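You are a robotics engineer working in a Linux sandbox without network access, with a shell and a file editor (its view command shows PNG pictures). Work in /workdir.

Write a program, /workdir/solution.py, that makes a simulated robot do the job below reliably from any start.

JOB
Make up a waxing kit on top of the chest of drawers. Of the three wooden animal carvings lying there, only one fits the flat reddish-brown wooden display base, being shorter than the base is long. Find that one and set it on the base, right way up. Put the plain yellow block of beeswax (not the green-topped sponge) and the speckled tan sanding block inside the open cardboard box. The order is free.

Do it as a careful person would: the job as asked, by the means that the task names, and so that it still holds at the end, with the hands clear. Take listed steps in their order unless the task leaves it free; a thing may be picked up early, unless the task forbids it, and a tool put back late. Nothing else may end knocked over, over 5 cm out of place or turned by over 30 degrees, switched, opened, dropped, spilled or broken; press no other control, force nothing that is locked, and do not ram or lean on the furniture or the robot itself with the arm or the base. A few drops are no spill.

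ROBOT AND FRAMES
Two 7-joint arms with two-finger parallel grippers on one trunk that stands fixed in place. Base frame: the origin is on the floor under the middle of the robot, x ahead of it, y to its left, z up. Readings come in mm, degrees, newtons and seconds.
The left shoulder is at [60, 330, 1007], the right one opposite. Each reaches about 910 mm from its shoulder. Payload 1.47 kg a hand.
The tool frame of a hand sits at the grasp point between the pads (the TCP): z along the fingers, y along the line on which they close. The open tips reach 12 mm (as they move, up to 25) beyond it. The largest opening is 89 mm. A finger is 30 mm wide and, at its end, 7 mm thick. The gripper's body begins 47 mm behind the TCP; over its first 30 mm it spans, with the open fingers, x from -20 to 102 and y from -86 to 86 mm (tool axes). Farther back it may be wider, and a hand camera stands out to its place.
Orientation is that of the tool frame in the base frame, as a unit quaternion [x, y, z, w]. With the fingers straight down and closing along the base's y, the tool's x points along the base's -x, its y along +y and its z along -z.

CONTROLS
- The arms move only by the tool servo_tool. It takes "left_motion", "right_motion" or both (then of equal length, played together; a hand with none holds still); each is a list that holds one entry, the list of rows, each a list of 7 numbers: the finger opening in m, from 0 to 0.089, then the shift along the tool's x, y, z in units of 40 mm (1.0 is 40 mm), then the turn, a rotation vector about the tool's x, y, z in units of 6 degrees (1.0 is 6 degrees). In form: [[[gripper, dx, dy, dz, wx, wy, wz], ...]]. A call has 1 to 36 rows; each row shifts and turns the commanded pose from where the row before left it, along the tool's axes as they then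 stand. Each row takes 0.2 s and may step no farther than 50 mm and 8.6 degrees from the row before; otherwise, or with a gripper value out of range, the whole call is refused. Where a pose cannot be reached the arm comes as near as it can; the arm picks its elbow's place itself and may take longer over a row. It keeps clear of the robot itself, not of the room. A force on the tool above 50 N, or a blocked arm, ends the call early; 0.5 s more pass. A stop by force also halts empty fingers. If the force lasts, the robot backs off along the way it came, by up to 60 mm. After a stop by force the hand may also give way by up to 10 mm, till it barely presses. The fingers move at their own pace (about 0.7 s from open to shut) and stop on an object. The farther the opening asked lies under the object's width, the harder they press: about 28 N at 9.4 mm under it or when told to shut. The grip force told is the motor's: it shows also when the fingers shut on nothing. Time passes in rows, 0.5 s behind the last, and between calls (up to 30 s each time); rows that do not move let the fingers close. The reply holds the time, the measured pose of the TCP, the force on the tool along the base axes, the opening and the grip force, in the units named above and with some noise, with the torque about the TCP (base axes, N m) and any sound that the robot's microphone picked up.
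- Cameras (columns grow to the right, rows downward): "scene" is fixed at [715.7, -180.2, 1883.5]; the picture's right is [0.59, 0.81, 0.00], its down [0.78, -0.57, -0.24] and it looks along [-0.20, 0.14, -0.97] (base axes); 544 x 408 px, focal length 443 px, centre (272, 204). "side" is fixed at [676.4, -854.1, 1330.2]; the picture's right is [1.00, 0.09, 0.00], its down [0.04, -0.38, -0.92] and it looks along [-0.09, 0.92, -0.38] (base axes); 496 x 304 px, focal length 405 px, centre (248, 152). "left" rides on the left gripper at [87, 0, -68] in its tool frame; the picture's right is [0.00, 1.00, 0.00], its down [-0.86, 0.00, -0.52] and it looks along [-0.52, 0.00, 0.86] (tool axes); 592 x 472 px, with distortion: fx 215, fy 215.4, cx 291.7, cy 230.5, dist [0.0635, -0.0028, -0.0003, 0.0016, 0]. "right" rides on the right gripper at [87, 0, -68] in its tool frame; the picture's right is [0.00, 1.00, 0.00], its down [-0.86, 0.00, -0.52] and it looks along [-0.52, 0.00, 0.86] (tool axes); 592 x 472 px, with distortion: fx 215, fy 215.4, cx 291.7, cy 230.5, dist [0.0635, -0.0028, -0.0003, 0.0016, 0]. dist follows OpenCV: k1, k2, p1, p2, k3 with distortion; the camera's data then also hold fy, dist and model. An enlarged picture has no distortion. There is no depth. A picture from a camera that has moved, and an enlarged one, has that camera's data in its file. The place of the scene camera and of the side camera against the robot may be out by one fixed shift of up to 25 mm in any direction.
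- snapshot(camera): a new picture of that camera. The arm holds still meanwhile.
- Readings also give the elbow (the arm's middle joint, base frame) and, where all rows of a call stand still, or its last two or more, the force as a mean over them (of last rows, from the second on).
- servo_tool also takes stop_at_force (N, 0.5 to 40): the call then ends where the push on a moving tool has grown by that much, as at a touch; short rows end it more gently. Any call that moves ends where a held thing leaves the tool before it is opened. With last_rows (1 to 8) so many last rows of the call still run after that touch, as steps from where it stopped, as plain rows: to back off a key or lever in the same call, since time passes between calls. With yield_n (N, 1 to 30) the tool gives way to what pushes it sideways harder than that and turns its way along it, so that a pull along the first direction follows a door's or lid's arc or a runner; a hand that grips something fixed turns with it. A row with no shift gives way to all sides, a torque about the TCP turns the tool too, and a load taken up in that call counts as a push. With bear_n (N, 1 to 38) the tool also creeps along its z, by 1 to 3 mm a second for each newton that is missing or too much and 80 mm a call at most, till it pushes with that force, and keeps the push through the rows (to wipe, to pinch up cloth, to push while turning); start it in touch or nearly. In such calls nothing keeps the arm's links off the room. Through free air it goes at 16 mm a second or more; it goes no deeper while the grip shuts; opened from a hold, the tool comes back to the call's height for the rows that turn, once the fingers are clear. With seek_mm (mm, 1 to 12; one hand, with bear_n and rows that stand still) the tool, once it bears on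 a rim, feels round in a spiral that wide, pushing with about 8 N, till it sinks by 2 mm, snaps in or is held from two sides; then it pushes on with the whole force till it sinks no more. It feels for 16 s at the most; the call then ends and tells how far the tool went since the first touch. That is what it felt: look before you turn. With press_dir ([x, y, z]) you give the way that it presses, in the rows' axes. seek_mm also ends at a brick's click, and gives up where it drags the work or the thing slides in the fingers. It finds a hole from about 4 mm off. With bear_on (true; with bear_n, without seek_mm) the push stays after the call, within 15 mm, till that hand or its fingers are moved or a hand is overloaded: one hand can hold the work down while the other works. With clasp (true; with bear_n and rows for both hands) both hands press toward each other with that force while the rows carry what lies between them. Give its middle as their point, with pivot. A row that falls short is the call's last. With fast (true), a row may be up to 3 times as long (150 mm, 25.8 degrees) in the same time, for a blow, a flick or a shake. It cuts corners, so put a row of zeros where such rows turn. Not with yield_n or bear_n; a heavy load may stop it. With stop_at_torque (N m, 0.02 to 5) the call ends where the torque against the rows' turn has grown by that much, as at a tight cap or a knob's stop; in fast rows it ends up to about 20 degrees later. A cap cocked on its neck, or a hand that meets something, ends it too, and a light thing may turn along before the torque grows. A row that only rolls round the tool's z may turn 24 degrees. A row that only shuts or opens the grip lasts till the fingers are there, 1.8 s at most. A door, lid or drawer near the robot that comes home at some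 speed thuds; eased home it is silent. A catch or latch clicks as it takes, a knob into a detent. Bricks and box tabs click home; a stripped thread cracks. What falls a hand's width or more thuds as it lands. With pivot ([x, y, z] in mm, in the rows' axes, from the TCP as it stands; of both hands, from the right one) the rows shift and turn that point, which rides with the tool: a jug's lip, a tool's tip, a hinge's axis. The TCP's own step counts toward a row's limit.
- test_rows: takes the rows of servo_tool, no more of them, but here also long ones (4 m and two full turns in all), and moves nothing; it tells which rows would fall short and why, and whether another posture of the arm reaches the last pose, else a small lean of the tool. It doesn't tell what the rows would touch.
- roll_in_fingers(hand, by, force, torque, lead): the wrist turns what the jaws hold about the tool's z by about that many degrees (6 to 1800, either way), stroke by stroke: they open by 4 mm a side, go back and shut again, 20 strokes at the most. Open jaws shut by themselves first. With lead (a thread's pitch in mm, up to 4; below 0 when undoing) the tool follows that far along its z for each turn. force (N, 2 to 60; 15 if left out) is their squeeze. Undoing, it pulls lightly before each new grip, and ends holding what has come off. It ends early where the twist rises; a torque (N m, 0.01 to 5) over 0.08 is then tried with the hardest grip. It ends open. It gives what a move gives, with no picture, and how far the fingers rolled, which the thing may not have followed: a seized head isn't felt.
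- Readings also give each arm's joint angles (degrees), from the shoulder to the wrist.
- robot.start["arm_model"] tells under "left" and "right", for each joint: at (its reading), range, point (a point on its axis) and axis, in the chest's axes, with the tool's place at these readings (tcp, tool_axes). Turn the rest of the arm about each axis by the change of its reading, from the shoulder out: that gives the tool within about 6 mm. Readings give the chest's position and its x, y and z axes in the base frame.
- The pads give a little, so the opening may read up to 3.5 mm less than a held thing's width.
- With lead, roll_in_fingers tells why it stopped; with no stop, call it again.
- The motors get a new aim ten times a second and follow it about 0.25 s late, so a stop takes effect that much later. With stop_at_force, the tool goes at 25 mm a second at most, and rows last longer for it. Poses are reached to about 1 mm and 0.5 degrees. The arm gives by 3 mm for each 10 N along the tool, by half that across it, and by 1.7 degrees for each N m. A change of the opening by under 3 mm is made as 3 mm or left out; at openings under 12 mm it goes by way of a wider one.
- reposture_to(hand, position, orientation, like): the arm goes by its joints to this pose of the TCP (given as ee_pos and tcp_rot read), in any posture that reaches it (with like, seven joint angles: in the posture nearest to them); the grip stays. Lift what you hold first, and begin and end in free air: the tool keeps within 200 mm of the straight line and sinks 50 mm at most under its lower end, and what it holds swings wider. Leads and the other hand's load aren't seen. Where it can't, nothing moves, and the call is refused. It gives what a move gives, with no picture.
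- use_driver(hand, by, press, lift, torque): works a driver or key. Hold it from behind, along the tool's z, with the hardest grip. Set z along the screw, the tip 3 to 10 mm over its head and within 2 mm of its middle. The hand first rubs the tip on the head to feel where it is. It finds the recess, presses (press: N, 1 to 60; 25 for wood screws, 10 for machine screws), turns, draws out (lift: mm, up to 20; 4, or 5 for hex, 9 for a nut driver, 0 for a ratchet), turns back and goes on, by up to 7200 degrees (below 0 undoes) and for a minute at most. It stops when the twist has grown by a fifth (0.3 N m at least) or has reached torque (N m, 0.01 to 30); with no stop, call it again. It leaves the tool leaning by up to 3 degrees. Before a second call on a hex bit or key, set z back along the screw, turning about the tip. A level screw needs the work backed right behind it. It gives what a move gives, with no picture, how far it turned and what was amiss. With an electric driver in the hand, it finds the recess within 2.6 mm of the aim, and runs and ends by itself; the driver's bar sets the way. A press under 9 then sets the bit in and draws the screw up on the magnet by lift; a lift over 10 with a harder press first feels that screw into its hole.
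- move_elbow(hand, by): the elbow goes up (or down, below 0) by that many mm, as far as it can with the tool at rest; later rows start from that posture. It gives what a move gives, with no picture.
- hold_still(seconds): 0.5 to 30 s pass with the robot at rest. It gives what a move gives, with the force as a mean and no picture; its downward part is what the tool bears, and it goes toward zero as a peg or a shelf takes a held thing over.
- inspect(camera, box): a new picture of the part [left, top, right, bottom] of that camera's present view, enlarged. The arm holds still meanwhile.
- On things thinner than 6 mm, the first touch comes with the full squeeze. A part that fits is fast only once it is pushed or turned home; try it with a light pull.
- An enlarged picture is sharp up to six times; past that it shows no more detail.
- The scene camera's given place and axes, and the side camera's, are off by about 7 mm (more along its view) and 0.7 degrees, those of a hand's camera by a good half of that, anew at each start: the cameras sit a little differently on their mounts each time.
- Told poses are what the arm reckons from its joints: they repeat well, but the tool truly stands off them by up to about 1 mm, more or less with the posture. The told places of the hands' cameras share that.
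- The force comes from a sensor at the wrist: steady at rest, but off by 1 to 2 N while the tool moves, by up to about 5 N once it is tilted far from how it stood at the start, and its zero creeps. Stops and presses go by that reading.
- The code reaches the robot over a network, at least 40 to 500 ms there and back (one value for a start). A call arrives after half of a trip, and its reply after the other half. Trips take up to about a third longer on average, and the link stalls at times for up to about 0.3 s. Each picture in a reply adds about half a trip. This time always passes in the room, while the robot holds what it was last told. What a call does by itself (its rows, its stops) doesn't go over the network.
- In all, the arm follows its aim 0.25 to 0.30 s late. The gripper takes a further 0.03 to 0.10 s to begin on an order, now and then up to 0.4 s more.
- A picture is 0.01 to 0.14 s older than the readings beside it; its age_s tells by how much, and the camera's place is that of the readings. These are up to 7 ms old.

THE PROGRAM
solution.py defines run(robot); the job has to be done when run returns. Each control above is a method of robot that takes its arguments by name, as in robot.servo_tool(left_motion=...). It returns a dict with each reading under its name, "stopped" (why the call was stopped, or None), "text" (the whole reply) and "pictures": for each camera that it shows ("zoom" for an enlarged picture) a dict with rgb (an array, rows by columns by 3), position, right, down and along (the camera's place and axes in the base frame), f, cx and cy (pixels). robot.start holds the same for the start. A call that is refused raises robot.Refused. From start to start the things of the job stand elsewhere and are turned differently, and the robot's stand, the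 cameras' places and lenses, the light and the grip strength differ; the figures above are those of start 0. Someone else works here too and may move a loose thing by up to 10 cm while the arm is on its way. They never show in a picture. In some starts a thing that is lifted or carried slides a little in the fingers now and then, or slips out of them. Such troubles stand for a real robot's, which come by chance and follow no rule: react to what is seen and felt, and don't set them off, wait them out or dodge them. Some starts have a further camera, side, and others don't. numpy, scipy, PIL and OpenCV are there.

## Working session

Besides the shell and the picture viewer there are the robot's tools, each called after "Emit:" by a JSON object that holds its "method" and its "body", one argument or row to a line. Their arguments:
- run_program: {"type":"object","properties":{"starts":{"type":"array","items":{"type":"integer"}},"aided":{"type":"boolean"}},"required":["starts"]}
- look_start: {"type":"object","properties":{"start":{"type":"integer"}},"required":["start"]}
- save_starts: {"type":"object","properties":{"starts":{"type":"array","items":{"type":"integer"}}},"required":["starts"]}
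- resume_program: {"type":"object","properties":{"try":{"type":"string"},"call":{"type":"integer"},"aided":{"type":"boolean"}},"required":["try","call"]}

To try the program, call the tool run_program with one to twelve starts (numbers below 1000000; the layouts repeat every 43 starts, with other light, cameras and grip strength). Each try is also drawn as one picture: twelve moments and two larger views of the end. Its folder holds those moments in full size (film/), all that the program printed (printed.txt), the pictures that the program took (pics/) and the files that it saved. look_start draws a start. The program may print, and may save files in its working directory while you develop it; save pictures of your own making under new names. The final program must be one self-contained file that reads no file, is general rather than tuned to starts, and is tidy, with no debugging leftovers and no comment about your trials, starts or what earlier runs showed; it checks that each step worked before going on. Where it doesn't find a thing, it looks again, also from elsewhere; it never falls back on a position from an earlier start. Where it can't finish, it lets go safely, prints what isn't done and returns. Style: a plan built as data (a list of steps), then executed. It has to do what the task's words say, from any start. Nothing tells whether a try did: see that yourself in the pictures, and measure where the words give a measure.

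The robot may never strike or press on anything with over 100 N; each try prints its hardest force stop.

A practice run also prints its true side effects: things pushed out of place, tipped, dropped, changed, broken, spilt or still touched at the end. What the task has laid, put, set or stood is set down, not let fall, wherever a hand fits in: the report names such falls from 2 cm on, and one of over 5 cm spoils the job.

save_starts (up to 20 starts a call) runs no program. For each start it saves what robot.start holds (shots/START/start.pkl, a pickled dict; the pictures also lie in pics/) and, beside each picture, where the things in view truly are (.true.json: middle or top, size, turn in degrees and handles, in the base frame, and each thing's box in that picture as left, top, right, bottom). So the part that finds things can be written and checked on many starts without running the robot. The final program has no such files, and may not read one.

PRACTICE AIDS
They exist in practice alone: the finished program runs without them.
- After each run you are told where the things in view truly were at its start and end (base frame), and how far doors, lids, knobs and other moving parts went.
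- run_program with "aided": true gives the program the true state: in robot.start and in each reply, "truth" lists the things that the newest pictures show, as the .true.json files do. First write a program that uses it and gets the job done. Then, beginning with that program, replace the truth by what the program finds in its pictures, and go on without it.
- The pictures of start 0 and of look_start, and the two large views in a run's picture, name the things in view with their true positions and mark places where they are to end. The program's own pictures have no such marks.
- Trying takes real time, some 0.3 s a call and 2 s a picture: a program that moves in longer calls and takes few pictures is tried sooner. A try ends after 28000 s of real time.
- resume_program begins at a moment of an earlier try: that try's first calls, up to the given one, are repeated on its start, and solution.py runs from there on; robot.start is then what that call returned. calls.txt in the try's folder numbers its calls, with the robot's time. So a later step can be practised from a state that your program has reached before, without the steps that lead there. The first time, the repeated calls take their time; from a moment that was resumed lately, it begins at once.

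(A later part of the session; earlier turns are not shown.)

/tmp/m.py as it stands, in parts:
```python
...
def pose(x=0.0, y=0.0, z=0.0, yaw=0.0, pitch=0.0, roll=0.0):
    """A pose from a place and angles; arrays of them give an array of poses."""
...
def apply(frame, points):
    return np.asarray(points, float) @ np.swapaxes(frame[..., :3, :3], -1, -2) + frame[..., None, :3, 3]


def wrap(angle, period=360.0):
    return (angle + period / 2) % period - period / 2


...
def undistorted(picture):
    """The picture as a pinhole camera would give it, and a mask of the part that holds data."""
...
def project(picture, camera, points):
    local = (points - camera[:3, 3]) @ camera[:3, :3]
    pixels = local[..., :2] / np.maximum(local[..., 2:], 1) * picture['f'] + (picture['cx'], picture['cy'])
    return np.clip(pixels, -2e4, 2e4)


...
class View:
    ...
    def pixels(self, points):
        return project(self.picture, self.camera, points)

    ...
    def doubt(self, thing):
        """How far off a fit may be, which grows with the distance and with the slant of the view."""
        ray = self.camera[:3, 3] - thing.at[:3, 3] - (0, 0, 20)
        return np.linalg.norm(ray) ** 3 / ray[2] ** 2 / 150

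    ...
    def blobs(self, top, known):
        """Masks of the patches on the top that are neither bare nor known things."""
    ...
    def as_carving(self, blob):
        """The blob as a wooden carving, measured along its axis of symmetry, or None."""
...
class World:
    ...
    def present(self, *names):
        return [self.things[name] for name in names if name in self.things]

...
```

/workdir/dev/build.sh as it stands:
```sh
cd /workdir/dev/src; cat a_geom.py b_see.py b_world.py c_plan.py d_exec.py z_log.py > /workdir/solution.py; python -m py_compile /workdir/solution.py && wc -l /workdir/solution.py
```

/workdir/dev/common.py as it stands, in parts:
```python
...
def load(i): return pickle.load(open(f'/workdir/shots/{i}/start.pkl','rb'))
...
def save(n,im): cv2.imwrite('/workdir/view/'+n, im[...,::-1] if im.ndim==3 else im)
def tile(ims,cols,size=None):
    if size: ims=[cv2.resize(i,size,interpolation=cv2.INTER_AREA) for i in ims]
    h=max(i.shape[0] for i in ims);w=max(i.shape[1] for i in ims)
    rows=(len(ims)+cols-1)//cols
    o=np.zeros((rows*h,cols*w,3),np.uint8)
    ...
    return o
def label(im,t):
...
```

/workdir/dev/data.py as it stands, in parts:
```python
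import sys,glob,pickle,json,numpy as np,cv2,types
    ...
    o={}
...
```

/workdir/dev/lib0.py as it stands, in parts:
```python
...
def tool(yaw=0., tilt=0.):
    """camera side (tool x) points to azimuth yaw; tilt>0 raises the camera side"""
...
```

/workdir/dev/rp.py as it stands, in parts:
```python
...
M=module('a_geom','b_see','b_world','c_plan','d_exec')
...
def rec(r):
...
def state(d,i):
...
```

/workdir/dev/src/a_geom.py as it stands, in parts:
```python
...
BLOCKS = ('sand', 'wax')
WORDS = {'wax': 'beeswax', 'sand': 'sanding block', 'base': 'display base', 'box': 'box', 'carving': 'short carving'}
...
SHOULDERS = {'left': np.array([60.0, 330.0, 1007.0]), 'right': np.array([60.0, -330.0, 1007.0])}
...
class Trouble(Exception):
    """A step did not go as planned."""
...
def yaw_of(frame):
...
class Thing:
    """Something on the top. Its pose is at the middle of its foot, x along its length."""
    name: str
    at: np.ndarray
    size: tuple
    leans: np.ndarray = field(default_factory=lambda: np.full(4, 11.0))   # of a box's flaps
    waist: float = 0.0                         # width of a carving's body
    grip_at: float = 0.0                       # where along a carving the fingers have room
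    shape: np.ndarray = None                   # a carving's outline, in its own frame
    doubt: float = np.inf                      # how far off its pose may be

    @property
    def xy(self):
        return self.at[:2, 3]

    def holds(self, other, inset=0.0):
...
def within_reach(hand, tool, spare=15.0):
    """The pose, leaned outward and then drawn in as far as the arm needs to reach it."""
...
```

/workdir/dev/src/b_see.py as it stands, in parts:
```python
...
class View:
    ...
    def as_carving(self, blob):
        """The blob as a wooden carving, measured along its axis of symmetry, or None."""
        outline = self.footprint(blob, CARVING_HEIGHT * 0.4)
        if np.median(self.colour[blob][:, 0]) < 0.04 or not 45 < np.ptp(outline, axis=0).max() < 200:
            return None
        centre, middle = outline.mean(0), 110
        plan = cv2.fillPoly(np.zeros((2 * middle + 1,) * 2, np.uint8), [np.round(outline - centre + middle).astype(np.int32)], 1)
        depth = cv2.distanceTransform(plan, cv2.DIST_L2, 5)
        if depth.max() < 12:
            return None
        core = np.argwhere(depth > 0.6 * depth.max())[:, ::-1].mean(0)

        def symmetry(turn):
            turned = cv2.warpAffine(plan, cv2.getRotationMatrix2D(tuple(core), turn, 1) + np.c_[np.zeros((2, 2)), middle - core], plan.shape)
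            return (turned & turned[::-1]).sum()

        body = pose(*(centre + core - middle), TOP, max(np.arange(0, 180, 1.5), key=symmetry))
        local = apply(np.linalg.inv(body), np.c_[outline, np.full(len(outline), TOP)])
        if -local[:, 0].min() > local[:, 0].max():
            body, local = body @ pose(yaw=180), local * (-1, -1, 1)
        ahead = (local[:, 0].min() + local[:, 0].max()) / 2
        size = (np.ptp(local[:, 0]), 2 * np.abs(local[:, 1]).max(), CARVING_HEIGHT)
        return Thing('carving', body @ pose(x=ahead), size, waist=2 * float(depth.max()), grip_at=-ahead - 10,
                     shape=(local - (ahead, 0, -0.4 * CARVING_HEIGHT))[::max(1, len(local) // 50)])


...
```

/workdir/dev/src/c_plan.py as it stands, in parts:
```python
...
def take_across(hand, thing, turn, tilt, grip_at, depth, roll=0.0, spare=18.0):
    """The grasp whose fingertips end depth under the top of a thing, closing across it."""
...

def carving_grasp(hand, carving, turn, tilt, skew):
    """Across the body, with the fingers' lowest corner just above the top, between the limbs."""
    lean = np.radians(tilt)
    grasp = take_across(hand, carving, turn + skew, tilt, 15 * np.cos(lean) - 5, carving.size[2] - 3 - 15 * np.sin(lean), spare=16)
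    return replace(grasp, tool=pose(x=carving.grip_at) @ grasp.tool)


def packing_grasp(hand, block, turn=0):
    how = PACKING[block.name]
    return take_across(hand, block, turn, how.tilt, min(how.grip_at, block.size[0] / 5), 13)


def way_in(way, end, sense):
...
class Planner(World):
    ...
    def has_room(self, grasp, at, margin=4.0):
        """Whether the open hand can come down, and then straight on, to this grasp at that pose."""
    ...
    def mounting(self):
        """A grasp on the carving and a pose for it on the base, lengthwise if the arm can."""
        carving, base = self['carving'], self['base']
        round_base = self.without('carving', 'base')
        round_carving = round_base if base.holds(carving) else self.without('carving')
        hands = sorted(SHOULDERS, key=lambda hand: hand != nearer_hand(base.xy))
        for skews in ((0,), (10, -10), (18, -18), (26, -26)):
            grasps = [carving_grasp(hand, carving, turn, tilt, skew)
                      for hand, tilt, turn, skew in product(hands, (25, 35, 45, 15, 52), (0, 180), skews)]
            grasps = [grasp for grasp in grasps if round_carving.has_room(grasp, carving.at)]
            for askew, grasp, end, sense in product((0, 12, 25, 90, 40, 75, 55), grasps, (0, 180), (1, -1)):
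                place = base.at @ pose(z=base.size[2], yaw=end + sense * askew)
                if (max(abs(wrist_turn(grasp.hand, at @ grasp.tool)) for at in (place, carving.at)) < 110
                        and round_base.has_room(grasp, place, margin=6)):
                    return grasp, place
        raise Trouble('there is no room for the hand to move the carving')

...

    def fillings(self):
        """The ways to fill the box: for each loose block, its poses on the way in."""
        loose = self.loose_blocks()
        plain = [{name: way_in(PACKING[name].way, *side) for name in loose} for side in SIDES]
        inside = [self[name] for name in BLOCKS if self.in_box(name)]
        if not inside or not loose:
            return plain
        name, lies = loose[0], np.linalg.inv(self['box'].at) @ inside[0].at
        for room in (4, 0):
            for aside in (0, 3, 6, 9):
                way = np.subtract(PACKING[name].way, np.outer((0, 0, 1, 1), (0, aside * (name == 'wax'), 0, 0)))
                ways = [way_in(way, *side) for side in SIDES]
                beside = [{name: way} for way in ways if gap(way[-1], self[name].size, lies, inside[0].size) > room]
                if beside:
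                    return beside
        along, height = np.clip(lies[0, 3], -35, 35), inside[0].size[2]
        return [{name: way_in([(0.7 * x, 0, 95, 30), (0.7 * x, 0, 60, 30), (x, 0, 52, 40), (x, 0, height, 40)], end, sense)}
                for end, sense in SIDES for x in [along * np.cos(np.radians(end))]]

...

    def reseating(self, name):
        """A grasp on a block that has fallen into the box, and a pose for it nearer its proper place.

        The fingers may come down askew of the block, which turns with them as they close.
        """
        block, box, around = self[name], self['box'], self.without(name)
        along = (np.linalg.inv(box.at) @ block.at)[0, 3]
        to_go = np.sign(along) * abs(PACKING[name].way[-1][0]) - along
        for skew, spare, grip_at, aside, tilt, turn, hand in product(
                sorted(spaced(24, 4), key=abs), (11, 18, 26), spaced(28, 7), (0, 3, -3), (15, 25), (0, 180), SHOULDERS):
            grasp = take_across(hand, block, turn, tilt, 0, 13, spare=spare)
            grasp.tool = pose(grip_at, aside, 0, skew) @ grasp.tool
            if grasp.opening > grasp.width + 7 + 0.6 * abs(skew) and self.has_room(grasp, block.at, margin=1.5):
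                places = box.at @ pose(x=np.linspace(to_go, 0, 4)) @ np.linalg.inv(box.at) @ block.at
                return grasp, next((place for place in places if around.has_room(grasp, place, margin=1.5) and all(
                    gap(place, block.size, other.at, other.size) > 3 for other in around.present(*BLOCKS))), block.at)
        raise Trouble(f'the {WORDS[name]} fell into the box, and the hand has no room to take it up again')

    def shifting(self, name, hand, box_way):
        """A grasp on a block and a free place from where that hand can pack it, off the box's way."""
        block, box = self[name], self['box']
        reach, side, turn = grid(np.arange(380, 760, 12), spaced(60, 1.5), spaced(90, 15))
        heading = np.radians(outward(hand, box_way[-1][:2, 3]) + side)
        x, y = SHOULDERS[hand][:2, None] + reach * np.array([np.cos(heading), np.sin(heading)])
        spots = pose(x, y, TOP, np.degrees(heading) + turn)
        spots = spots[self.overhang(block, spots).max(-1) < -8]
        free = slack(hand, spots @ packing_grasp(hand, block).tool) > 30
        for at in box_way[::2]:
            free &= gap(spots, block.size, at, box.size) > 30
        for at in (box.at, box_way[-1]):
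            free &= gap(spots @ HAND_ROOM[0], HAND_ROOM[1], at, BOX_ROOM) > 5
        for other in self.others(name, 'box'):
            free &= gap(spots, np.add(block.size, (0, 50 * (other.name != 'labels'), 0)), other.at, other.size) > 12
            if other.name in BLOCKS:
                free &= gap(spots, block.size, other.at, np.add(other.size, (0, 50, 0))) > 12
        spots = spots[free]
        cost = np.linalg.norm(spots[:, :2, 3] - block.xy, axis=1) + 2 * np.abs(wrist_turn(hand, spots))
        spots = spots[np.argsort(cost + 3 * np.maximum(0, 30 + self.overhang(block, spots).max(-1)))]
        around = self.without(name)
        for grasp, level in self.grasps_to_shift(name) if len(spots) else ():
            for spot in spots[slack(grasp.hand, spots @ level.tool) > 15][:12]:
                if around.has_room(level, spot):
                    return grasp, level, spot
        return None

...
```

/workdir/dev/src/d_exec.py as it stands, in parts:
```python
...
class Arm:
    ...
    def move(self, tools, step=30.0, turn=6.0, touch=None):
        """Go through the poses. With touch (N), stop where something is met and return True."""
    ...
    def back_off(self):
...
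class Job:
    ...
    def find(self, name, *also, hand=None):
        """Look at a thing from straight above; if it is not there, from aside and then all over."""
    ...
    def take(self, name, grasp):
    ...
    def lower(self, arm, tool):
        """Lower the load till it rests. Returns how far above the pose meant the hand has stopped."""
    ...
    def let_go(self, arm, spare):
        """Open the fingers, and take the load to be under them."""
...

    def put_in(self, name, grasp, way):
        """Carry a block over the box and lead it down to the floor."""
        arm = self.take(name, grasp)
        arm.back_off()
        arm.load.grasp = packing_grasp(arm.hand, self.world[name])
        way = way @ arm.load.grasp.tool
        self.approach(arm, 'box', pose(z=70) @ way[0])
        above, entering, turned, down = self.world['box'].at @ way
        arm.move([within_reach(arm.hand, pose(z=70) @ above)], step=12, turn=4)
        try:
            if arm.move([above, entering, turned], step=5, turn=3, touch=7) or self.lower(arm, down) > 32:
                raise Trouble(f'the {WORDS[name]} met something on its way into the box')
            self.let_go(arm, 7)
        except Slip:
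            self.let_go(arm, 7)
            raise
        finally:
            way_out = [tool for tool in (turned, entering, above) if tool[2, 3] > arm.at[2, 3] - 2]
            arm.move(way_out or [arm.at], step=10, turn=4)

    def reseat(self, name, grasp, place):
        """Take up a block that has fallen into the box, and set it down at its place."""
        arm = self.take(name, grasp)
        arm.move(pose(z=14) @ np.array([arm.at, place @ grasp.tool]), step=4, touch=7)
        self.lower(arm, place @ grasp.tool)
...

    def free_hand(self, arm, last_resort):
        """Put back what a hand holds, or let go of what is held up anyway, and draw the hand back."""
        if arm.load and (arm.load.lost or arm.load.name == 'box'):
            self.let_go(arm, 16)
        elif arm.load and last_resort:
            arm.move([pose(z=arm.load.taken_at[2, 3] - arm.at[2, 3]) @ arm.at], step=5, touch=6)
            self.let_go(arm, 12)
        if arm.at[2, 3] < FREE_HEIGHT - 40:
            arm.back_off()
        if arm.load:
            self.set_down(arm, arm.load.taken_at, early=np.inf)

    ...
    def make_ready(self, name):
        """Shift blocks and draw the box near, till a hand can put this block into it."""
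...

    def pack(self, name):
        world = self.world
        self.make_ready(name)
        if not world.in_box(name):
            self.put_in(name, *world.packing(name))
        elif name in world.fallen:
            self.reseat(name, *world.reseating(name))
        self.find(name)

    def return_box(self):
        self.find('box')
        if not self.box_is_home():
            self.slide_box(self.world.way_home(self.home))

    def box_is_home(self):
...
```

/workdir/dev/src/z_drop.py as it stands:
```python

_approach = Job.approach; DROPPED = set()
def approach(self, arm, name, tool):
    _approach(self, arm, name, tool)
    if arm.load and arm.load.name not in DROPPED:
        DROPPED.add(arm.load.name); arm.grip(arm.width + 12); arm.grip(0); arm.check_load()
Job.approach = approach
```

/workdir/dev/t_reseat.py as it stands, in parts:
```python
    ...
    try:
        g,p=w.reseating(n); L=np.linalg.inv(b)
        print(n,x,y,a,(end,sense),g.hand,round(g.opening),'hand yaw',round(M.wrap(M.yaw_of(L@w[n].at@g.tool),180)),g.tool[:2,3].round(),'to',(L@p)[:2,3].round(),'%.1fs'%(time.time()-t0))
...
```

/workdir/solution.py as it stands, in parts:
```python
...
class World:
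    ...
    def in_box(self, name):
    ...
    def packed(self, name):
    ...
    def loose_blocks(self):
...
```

```bash
cd /workdir/dev; cat > t_look.py <<'EOF'
from rp import *
d=pickle.load(open('/workdir/runs/016_start17/look.pkl','rb')); ims=[]
T=M.pose(629,251,860,-101)
for o in d['out']:
    p=o['pic']; im=cv2.resize(p['rgb'],(720,720*p['rgb'].shape[0]//p['rgb'].shape[1]),interpolation=cv2.INTER_CUBIC); k=720/p['rgb'].shape[1]
    def cam(q):
        c=np.eye(4); c[:3]=np.array([q[key] for key in ('right','down','along','position')]).T; return c
    C=o['cam']@np.linalg.inv(cam(o['full']))@cam(p)
    print(o['tag'],p['rgb'].shape,p['f'],(np.linalg.inv(T)@C)[:3,3].round())
    P=lambda pts:(M.project(p,C,M.apply(T,pts))+.5)*k
    if o['tag']=='top':
        for x in range(-50,51,10):
            for y in range(-50,51,10):
                u=P([(x,y,8)])[0]; cv2.circle(im,(int(u[0]),int(u[1])),3 if x==0 or y==0 else 2,(0,255,0) if x>0 else (0,200,255),-1)
    else:
        for x in range(-50,51,10):
            for z in range(0,25,4):
                u=P([(x,0,z)])[0]; cv2.circle(im,(int(u[0]),int(u[1])),1,(0,255,0),-1)
    ims.append(label(im[:720],o['tag']))
h=max(i.shape[0] for i in ims); ims=[np.pad(i,((0,h-i.shape[0]),(0,0),(0,0))) for i in ims]
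save('g.png',tile(ims,2))
EOF
python t_look.py
```

```text
top (476, 592, 3) 935.9 [  5.  -6. 241.]
side (476, 592, 3) 1077.9 [   6. -248.  122.]
oblique (476, 592, 3) 1088.4 [-151. -194.  122.]
```

View /workdir/view/g.png

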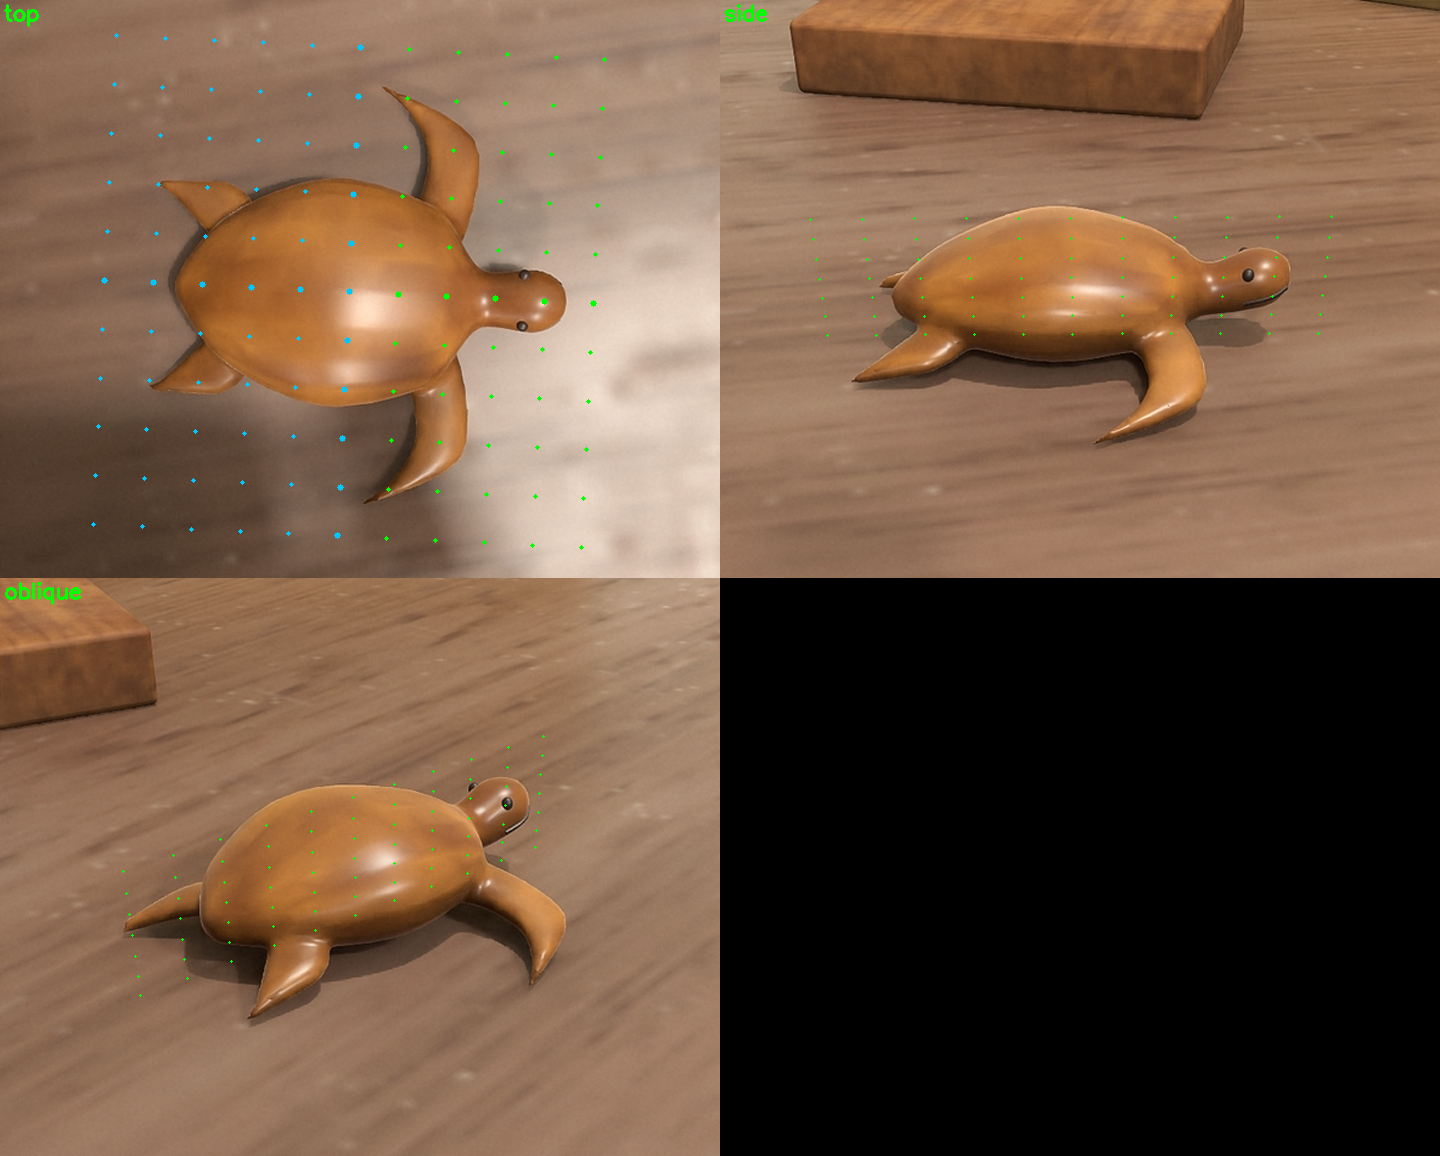

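```bash
cd /workdir/dev/src; python - <<'EOF'
def sub(f,a,b):
    s=open(f).read(); assert s.count(a)==1,(f,a,s.count(a)); open(f,'w').write(s.replace(a,b))
def cut(f,a,b,new):
    s=open(f).read(); i=s.index(a); j=s.index(b,i); open(f,'w').write(s[:i]+new+s[j:])
sub('b_see.py','grip_at=-ahead - 10,','grip_at=-ahead,')
sub('a_geom.py','# where along a carving the fingers have room','# where along a carving its body is widest')
cut('c_plan.py','def carving_grasp','def packing_grasp','''def carving_grasp(hand, carving, turn, tilt, skew):
    """Across the body, behind the limbs, with the pads' lowest corner just above the top.

    The pads are centred on the body's widest point, some way up; a dome held off it is squeezed out.
    """
    lean = np.radians(tilt)
    ahead, depth = 15 * np.cos(lean) - 7.5 / np.tan(2 * lean), carving.size[2] - 3 - 15 * np.sin(lean)
    grasp = take_across(hand, carving, turn + skew, tilt, ahead, depth, spare=16)
    return replace(grasp, tool=pose(x=carving.grip_at - 1.5 - 0.3 * abs(skew)) @ grasp.tool)


''')
sub('c_plan.py','product(hands, (25, 35, 45, 15, 52), (0, 180), skews)','product(hands, (25, 35, 45, 52), (0, 180), skews)')
cut('c_plan.py','    def reseating(self, name):','    def shifting(self','''    def reseating(self, name):
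        """The grasp and the way in for a block that has fallen into the box, or None.

        The fingers may come down askew of the block, which turns with them as they close.
        """
        block, box = self[name], self['box']
        lies = np.linalg.inv(box.at) @ block.at
        ways = [filling[name] for filling in self.fillings([name])]
        ways = [way for way in ways if np.linalg.norm(way[-1][:2, 3] - lies[:2, 3]) < 35]
        for spare, turn, x, y, way, hand in product((11, 18, 26), *[(0, 3, -3, 6, -6)] * 3, ways, SHOULDERS):
            askew = pose(x, y) @ lies @ pose(yaw=yaw_of(way[-1]) + 1.5 * turn - yaw_of(lies))
            grasp = packing_grasp(hand, block)
            grasp = replace(grasp, tool=np.linalg.inv(lies) @ askew @ grasp.tool, opening=grasp.width + spare)
            if self.has_room(grasp, block.at, margin=1.5):
                return grasp, way
        return None

''')
sub('c_plan.py','''    def fillings(self):
        """The ways to fill the box: for each loose block, its poses on the way in."""
        loose = self.loose_blocks()
''','''    def fillings(self, loose=None):
        """The ways to fill the box: for each loose block, its poses on the way in."""
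        loose = loose or self.loose_blocks()
''')
sub('c_plan.py',"inside = [self[name] for name in BLOCKS if self.in_box(name)]","inside = [self[name] for name in BLOCKS if self.in_box(name) and name not in loose]")
cut('d_exec.py','    def put_in(self','    def free_hand(','''    def put_in(self, name, grasp, way):
        """Carry a block over the box, or lift one that has fallen in, and lead it down to the floor."""
        inside = self.world.in_box(name)
        arm = self.take(name, grasp)
        arm.load.grasp = packing_grasp(arm.hand, self.world[name])
        way = way @ arm.load.grasp.tool
        if not inside:
            arm.back_off()
            self.approach(arm, 'box', pose(z=120) @ way[2])
            arm.move([within_reach(arm.hand, pose(z=60) @ self.world['box'].at @ way[0])], step=12, turn=5)
        above, entering, turned, down = self.world['box'].at @ way
        try:
            way_down = [turned] if inside else [above, entering, turned]
            if arm.move(way_down, step=5, turn=3, touch=7) or self.lower(arm, down) > 32:
                raise Trouble(f'the {WORDS[name]} met something on its way into the box')
            self.let_go(arm, 7)
        except Slip:
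            self.let_go(arm, 7)
            raise
        finally:
            way_out = [tool for tool in (turned, entering, above) if tool[2, 3] > arm.at[2, 3] - 2]
            arm.move(way_out or [arm.at], step=10, turn=4)

''')
cut('d_exec.py','    def pack(self, name):','    def return_box(','''    def pack(self, name):
        world = self.world
        self.make_ready(name)
        if world.packed(name):
            return
        packing = world.reseating(name) if world.in_box(name) else world.packing(name)
        if packing:
            self.put_in(name, *packing)
            self.find(name)
        else:
            print(f'The {WORDS[name]} fell into the box, where the hand has no room to set it down properly.')
            world.fallen.discard(name)

''')
EOF
cd ..; sed -i "s/g,p=w.reseating(n); L=np.linalg.inv(b)/g,p=w.reseating(n) or (_ for _ in ()).throw(M.Trouble()); L=np.linalg.inv(b); p=b@p[-1]/" t_reseat.py; OMP_NUM_THREADS=1 python t_reseat.py; sed -i 's/if arm.load and arm.load.name not in DROPPED:/if arm.load and arm.load.name not in DROPPED and arm.load.name != "carving":/' src/z_drop.py; sh build.sh; cat src/z_drop.py >> /workdir/solution.py
```

```text
sand -25 0 25 (180, 1) none 1.6s
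sand -25 4 25 (180, 1) right 88 hand yaw 49 [14. -1.] to [40.  0.] 1.5s
sand -25 -4 25 (180, 1) none 1.6s
sand -25 0 15 (180, 1) right 88 hand yaw 49 [18.  7.] to [40.  0.] 1.5s
sand -25 0 33 (180, 1) right 80 hand yaw 49 [15. -0.] to [40.  0.] 0.9s
sand -40 0 40 (180, 1) right 73 hand yaw 44 [15.  1.] to [40.  0.] 0.1s
sand -20 10 10 (180, 1) none 1.6s
wax 46 0 47 (0, -1) none 1.5s
wax 46 0 47 (180, 1) none 1.6s
wax 46 8 40 (0, -1) right 61 hand yaw -47 [ 6. -1.] to [57. -4.] 0.0s
wax 46 8 40 (180, 1) right 61 hand yaw 47 [6. 1.] to [-57.  -4.] 0.0s
wax 50 -8 30 (0, -1) none 1.5s
wax 50 -8 30 (180, 1) none 1.5s
wax 50 0 15 (0, -1) none 1.5s
wax 50 0 15 (180, 1) none 1.5s
1565 /workdir/solution.py
```

Emit:
{"method": "run_program", "body": {
  "starts": [17,21,22],
  "aided": true
}}

```text
start 17: the program ran to its end; ended at 262 s after 150 calls; force stops 0; side effects: wax was dropped, not set down; sander was dropped, not set down; beeswax block was let fall 16 cm into its place; sanding block was let fall 17 cm into its place; picture: runs/017_start17/film.png
truly, at the start (base frame, mm): wooden turtle carving middle [629.0, 251.0, 872.0], turned -101.0 degrees; sanded display base middle [813.0, 231.0, 870.0], turned 156.0 degrees; beeswax block middle [574.0, -233.0, 872.0], turned 145.0 degrees; small mailer box top [869.0, 19.0, 863.0], turned -131.0 degrees; sanding block middle [558.0, -365.0, 875.0], turned 169.0 degrees; dolphin price label middle [572.0, -3.0, 861.0], turned -90.0 degrees; turtle price label middle [572.0, 47.0, 861.0], turned -90.0 degrees; pasteboard of price labels middle [588.0, 22.0, 861.0], turned 0.0 degrees; whale price label middle [604.0, 47.0, 861.0], turned -90.0 degrees; shark price label middle [604.0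, -3.0, 861.0], turned -90.0 degrees
truly, at the end (base frame, mm): wooden turtle carving middle [812.0, 230.0, 892.0], turned 54.0 degrees; sanded display base middle [813.0, 231.0, 870.0], turned 156.0 degrees; beeswax block middle [918.0, 59.0, 876.0], turned -179.0 degrees; small mailer box top [869.0, 21.0, 863.0], turned -131.0 degrees; sanding block middle [844.0, -10.0, 879.0], turned -170.0 degrees
truly, parts that move: small mailer box front long flap turns from 0 (shut) to 110 (open) degrees: 104 at the start, 102.5 to 104 on the way, 102.6 at the end; small mailer box second short flap turns from 0 (shut) to 110 (open) degrees: 102 at the start, 102 to 102.2 on the way, 102.2 at the end; small mailer box back long flap turns from 0 (shut) to 110 (open) degrees: 100 at the start, 100 to 101.9 on the way, 101.8 at the end; small mailer box first short flap turns from 0 (shut) to 110 (open) degrees: 98 at the start, 98 to 98 on the way, 98 at the end; top chest drawer slides from 0 (shut) to 393 (open) mm: 0 at the start, 0 to 0 on the way, 0 at the end
Trying to put the sanding block in the box: the sanding block slipped out of the fingers.
Trying to put the beeswax in the box: the beeswax slipped out of the fingers.
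The beeswax fell into the box, where the hand has no room to set it down properly.
The waxing kit is made up.

start 21: the program ran to its end; ended at 551 s after 236 calls; force stops 0; side effects: wax was dropped, not set down; sander was dropped, not set down; beeswax block was let fall 16 cm into its place; sanding block was let fall 16 cm into its place; picture: runs/017_start21/film.png
truly, at the start (base frame, mm): wooden turtle carving middle [595.0, 40.0, 872.0], turned -103.0 degrees; sanded display base middle [819.0, 143.0, 870.0], turned 81.0 degrees; beeswax block middle [734.0, -139.0, 872.0], turned 128.0 degrees; small mailer box top [878.0, -145.0, 863.0], turned 99.0 degrees; sanding block middle [762.0, -381.0, 875.0], turned -89.0 degrees; dolphin price label middle [622.0, -123.0, 861.0], turned -90.0 degrees; turtle price label middle [622.0, -73.0, 861.0], turned -90.0 degrees
truly, at the end (base frame, mm): wooden turtle carving middle [819.0, 145.0, 892.0], turned -8.0 degrees; sanded display base middle [819.0, 143.0, 870.0], turned 81.0 degrees; beeswax block middle [874.0, -86.0, 876.0], turned 56.0 degrees; small mailer box top [877.0, -147.0, 863.0], turned 99.0 degrees; sanding block middle [886.0, -185.0, 879.0], turned -116.0 degrees
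truly, parts that move: small mailer box second short flap turns from 0 (shut) to 110 (open) degrees: 102 at the start, 102 to 102.1 on the way, 102 at the end; small mailer box back long flap turns from 0 (shut) to 110 (open) degrees: 100 at the start, 100 to 100.2 on the way, 100.2 at the end; small mailer box front long flap turns from 0 (shut) to 110 (open) degrees: 104 at the start, 104 to 110 on the way, 110 at the end; small mailer box first short flap turns from 0 (shut) to 110 (open) degrees: 98 at the start, 97.3 to 98 on the way, 97.3 at the end; top chest drawer slides from 0 (shut) to 393 (open) mm: 0 at the start, 0 to 0 on the way, 0 at the end; second chest drawer slides from 0 (shut) to 393 (open) mm: 0 at the start, 0 to 0 on the way, 0 at the end
Trying to put the sanding block in the box: the sanding block slipped out of the fingers.
Trying to put the sanding block in the box: the fingers closed to 68 mm on the sanding block.
Trying to put the sanding block in the box: the fingers closed to 70 mm on the sanding block.
Trying to free the hands: the right arm fell short by 11 mm and 1 degrees.
Trying to put the sanding block in the box: the fingers met something on the way to the sanding block.
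Trying to put the beeswax in the box: the beeswax slipped out of the fingers.
The beeswax fell into the box, where the hand has no room to set it down properly.
The waxing kit is made up.

start 22: the program ran to its end; ended at 1014 s after 574 calls; force stops 0; side effects: wax was dropped, not set down; sander was dropped, not set down; beeswax block was let fall 16 cm into its place; sanding block was let fall 16 cm into its place; picture: runs/017_start22/film.png
truly, at the start (base frame, mm): wooden turtle carving middle [627.0, -20.0, 872.0], turned -53.0 degrees; sanded display base middle [794.0, 88.0, 870.0], turned 59.0 degrees; beeswax block middle [747.0, -434.0, 872.0], turned 166.0 degrees; small mailer box top [836.0, -136.0, 863.0], turned -24.0 degrees; sanding block middle [724.0, -341.0, 875.0], turned 170.0 degrees; dolphin price label middle [572.0, -176.0, 861.0], turned -90.0 degrees; wooden stock whale carving middle [630.0, 239.0, 879.0], turned 0.0 degrees; turtle price label middle [572.0, -126.0, 861.0], turned -90.0 degrees; pasteboard of price labels middle [588.0, -151.0, 861.0], turned 0.0 degrees; shark price label middle [604.0, -176.0, 861.0], turned -90.0 degrees
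truly, at the end (base frame, mm): wooden turtle carving middle [729.0, 4.0, 872.0], turned -36.0 degrees; sanded display base middle [794.0, 88.0, 870.0], turned 59.0 degrees; beeswax block middle [891.0, -155.0, 876.0], turned -157.0 degrees; small mailer box top [836.0, -135.0, 863.0], turned -25.0 degrees; sanding block middle [800.0, -120.0, 879.0], turned 15.0 degrees
truly, parts that move: small mailer box first short flap turns from 0 (shut) to 110 (open) degrees: 98 at the start, 96.4 to 98 on the way, 97.5 at the end; small mailer box front long flap turns from 0 (shut) to 110 (open) degrees: 104 at the start, 104 to 104.5 on the way, 104.5 at the end; small mailer box back long flap turns from 0 (shut) to 110 (open) degrees: 100 at the start, 100 to 105.8 on the way, 105.8 at the end; small mailer box second short flap turns from 0 (shut) to 110 (open) degrees: 102 at the start, 102 to 103.1 on the way, 103.1 at the end; top chest drawer slides from 0 (shut) to 393 (open) mm: 0 at the start, 0 to 0 on the way, 0 at the end
 the left arm fell short by 9 mm and 1 degrees.
Trying to put the sanding block in the box: the sanding block slipped out of the fingers.
Trying to put the beeswax in the box: the beeswax slipped out of the fingers.
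Trying to set the carving that fits on the display base: the fingers closed to 56 mm on the short carving.
Trying to free the hands: the left arm fell short by 9 mm and 1 degrees.
Trying to set the carving that fits on the display base: the fingers closed to 56 mm on the short carving.
Trying to set the carving that fits on the display base: the fingers closed to 0 mm on the short carving.
Trying to set the carving that fits on the display base: the fingers closed to 56 mm on the short carving.
Trying to set the carving that fits on the display base: the fingers closed to 54 mm on the short carving.
Trying to set the carving that fits on the display base: the fingers closed to 55 mm on the short carving.
Trying to set the carving that fits on the display base: the fingers closed to 55 mm on the short carving.
Trying to set the carving that fits on the display base: the fingers closed to 56 mm on the short carving.
Trying to free the hands: the left arm fell short by 12 mm and 2 degrees.
Trying to set the carving that fits on the display base: the fingers met something on the way to the short carving.
Trying to set the carving that fits on the display base: the fingers closed to 55 mm on the short carving.
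Trying to free the hands: the left arm fell short by 8 mm and 1 degrees.
Trying to set the carving that fits on the display base: the fingers closed to 53 mm on the short carving.
Trying to free the hands: the left arm fell short by 18 mm and 2 degrees.
Trying to set the carving that fits on the display base: the fingers closed to 0 mm on the short carving.
Trying to set the carving that fits on the display base: the fingers closed to 55 mm on the short carving.
Trying to set the carving that fits on the display base: the fingers closed to 55 mm on the short carving.
Trying to set the carving that fits on the display base: the fingers closed to 56 mm on the short carving.
Trying to set the carving that fits on the display base: the fingers closed to 55 mm on the short carving.
Trying to set the carving that fits on the display base: the fingers closed to 56 mm on the short carving.
Trying to set the carving that fits on the display base: the fingers closed to 56 mm on the short carving.
Not done: set the carving that fits on the display base.
```

```bash
cd /workdir/runs; grep -v -E "swing|observe" 017_start22/debug.txt | sed -n 4,50p | cut -c1-170; echo; grep -v -E "swing|observe" 017_start17/debug.txt | grep -A26 "sanding block slipped" | cut -c1-150; grep "grip 0" 017_start17/debug.txt 017_start21/debug.txt | head -20
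```

```text
   19 == set the carving that fits on the display base
   30   view 3 ['base 2.2 -0.4'] 0.2s {'base': (796, 89, 149)}
   36   view 4 ['carving 7.4 -86.5 BIG'] 0.8s {'carving': (630, -13, 40)}
   45 move left [603. -35. 945.] [0.9 0.3] 62.8 None
   46   view 5 ['carving 10.2 -88.5 BIG'] 0.6s {'carving': (629, -10, 38)}
   50 move left [622. -17. 892.] [2.  0.5] 63.2 None
   52 grip 0 54.3
   53 grip 62.73799133300781 62.4
   53 trouble the fingers closed to 54 mm on the short carving
   55 move left [602. -31. 944.] [9.  1.5] 62.4 None
   55 further the left arm fell short by 9 mm and 1 degrees
   57 move left [582. -48. 999.] [0.8 0.2] 62.4 None
   57 == set the carving that fits on the display base
   58 move left [ 583.  -47. 1086.] [1.1 0. ] 62.4 None
   59 grip 88.8 88.4
   63   view 6 ['base 2.0 -0.3'] 0.2s {'base': (796, 89, 149)}
   69   view 7 ['carving 6.3 -85.5 BIG'] 0.6s {'carving': (635, -12, 44)}
   80 move left [611. -37. 945.] [0.7 0.3] 62.4 None
   81   view 8 ['carving 8.9 -89.5 BIG'] 0.5s {'carving': (634, -9, 41)}
   85 move left [627. -16. 892.] [1.5 0.4] 62.4 None
   86 grip 0 54.3
   88 grip 62.73799133300781 62.4
   88 trouble the fingers closed to 54 mm on the short carving
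   90 move left [608. -32. 945.] [6.7 1.3] 62.4 None
   90 == set the carving that fits on the display base
   91 move left [ 607.  -32. 1083.] [2.1 0.1] 62.4 None
   92 grip 88.8 88.4
   96   view 9 ['base 1.9 -0.5'] 0.2s {'base': (796, 88, 149)}
  102   view 10 ['carving 6.2 -86.5 BIG'] 0.8s {'carving': (640, -11, 46)}
  113 move left [617. -36. 945.] [1.5 0.5] 62.4 None
  114   view 11 ['carving 8.1 -88.5 BIG'] 0.6s {'carving': (640, -9, 44)}
  118 move left [633. -17. 892.] [2.2 0.4] 62.8 None
  120 grip 0 53.2
  121 grip 62.73799133300781 62.4
  121 trouble the fingers closed to 53 mm on the short carving
  123 move left [615. -34. 944.] [9.8 1.3] 62.4 None
  123 further the left arm fell short by 10 mm and 1 degrees
  125 move left [596. -52. 999.] [1.2 0. ] 62.4 None
  125 == set the carving that fits on the display base
  126 move left [ 596.  -52. 1085.] [0.5 0.4] 62.4 None
  128 grip 88.8 88.4
  131   view 12 ['base 1.9 -0.5'] 0.2s {'base': (796, 88, 149)}
  137   view 13 ['carving 8.6 -88.5 BIG'] 0.7s {'carving': (643, -7, 48)}
  147 move left [620. -34. 945.] [0.7 0.3] 62.4 None
  148   view 14 ['carving 10.7 -88.5 BIG'] 0.6s {'carving': (642, -5, 48)}
  152 move left [636. -13. 892.] [1.9 0.5] 62.8 None
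  154 grip 0 55.6

  134 trouble the sanding block slipped out of the fingers
  135 grip 78 77.6
  135 == put the sanding block in the box
  136 move right [ 711.  -71. 1086.] [0.7 0.1] 77.6 None
  137 grip 88.8 88.3
  140   view 15 ['box 0.8 -0.3', 'box 0.8 -0.3'] 1.1s {'box': (713, -40, 67)}
  144   view 16 ['wax 0.5 0.9'] 0.1s {'wax': (574, -233, 146)}
  147   view 17 ['box 0.6 -0.3', 'sand 0.7 -1.3', 'box 0.6 -0.3'] 1.2s {'sand': (699, -78, 27), 'box': (712, -41, 67)}
  151 move right [ 696.  -77. 1048.] [0.7 0.3] 72.4 None
  152   view 18 ['sand 1.6 -1.4'] 0.3s {'sand': (700, -77, 27)}
  159 move right [711. -71. 900.] [0.3 0.3] 72.4 None
  161 grip 0 62.4
  163 move right [711. -70. 947.] [0.7 0.2] 62.4 None
  165 move right [711. -71. 910.] [0.3 0.5] 62.4 None
  168 move right [710. -70. 901.] [4.1 0.2] 62.4 stopped in row 9 (right hand): the force on the tool changed by as much as was asked; the commanded p
  168 lowered [0.  0.3 1.1]
  169 grip 69.4 69.2
  172 move right [714. -54. 995.] [0.6 0.1] 69.2 None
  174 move right [ 713.  -53. 1085.] [0.6 0.1] 69.2 None
  175 grip 88.8 88.8
  178   view 19 ['box 0.9 -0.4', 'sand 1.2 -0.4', 'box 0.9 -0.4'] 1.1s {'sand': (697, -77, 27), 'box': (712, -41, 67)}
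  178 == put the beeswax in the box
  181   view 20 ['box 1.0 -0.4', 'box 1.0 -0.4'] 1.1s {'box': (713, -41, 67)}
  185   view 21 ['wax 0.4 1.1'] 0.1s {'wax': (574, -233, 146)}
  189 move right [ 562. -225.  950.] [0.7 0.4] 68.0 None
  190   view 22 ['wax 0.6 0.5'] 0.1s {'wax': (574, -233, 145)}
  194 move right [ 580. -237.  894.] [0.6 0.5] 68.0 None
017_start17/debug.txt:   42 grip 0 46.3
017_start17/debug.txt:   93 grip 0 3.2
017_start17/debug.txt:  124 grip 0 62.0
017_start17/debug.txt:  134 grip 0 0.0
017_start17/debug.txt:  161 grip 0 62.4
017_start17/debug.txt:  195 grip 0 50.0
017_start17/debug.txt:  204 grip 0 0.0
017_start17/debug.txt:  231 grip 0 3.6
017_start21/debug.txt:   54 grip 0 46.4
017_start21/debug.txt:  119 grip 0 64.0
017_start21/debug.txt:  164 grip 0 50.1
017_start21/debug.txt:  207 grip 0 3.2
017_start21/debug.txt:  243 grip 0 62.4
017_start21/debug.txt:  257 grip 0 0.0
017_start21/debug.txt:  294 grip 0 68.0
017_start21/debug.txt:  334 grip 0 69.5
017_start21/debug.txt:  412 grip 0 64.4
017_start21/debug.txt:  459 grip 0 50.1
017_start21/debug.txt:  472 grip 0 0.0
017_start21/debug.txt:  507 grip 0 3.2
```

View /workdir/runs/017_start22/film.png

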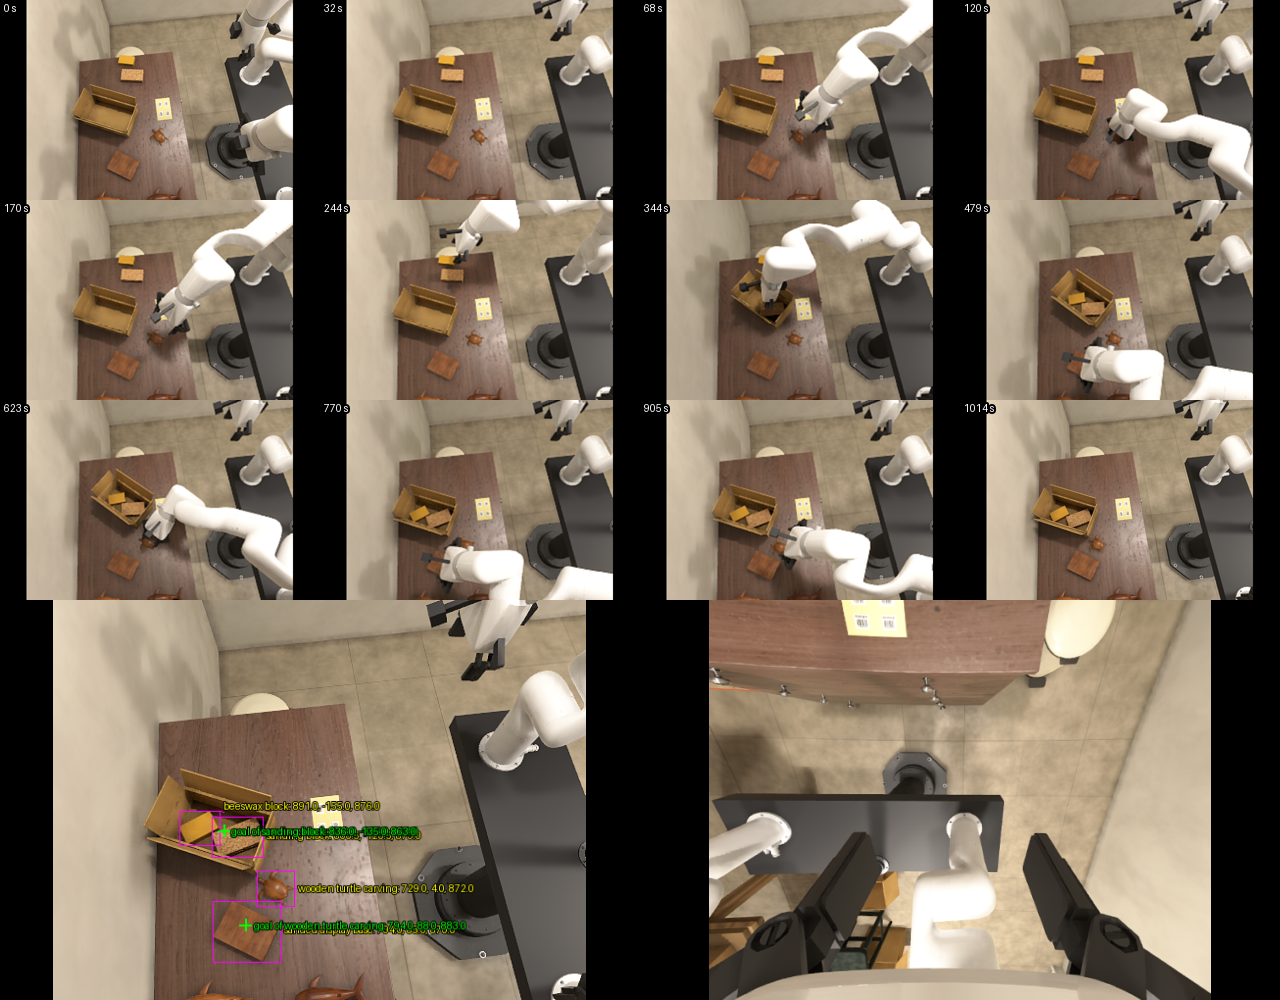

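```bash
cd /workdir/dev; cat > t_blob.py <<'EOF'
from rp import *
ims=[]
for a in sys.argv[1:]:
    r,i=a.split(':'); d=rec(r); i=int(i); e,_,v=state(d,i); _,W,_=state(d,max(i,3))
    T=[t for t in e['truth'] if 'turtle carving' in t['name']]
    if not T: print(a,'not in view'); continue
    T=T[0]; c=v.pixels(np.array([T['centre']]))[0].astype(int)
    rgb=M.undistorted(e['pic'])[0].astype(np.uint8); mask=np.zeros(rgb.shape,np.uint8)
    for b in v.blobs(W.top,W.present('box','base','wax','sand')):
        mask[b]=255; t=v.as_carving(b)
        if t and np.linalg.norm(t.xy-T['centre'][:2])<40: print(a,np.round(t.size),round(t.waist),round(M.wrap(M.yaw_of(t.at)-T['yaw'])),'doubt %.1f'%v.doubt(t))
    f=lambda im:cv2.resize(np.pad(im,((60,60),(60,60),(0,0)))[c[1]:c[1]+120,c[0]:c[0]+120],None,fx=3,fy=3,interpolation=cv2.INTER_CUBIC)
    ims.append(label(np.vstack([f(rgb),f(mask)]),a))
save('g.png',tile(ims,len(ims)))
EOF
python t_blob.py 017_start22:0 017_start22:1 017_start22:2 017_start22:4 017_start22:5
```

```text
017_start22:0 [76. 79. 24.] 48 0 doubt 2.9
017_start22:1 [81. 78. 24.] 48 -3 doubt 4.6
017_start22:2 [59. 87. 24.] 47 94 doubt 3.9
017_start22:4 [81. 74. 24.] 49 -1 doubt 2.0
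017_start22:5 [82. 81. 24.] 47 0 doubt 1.1
```

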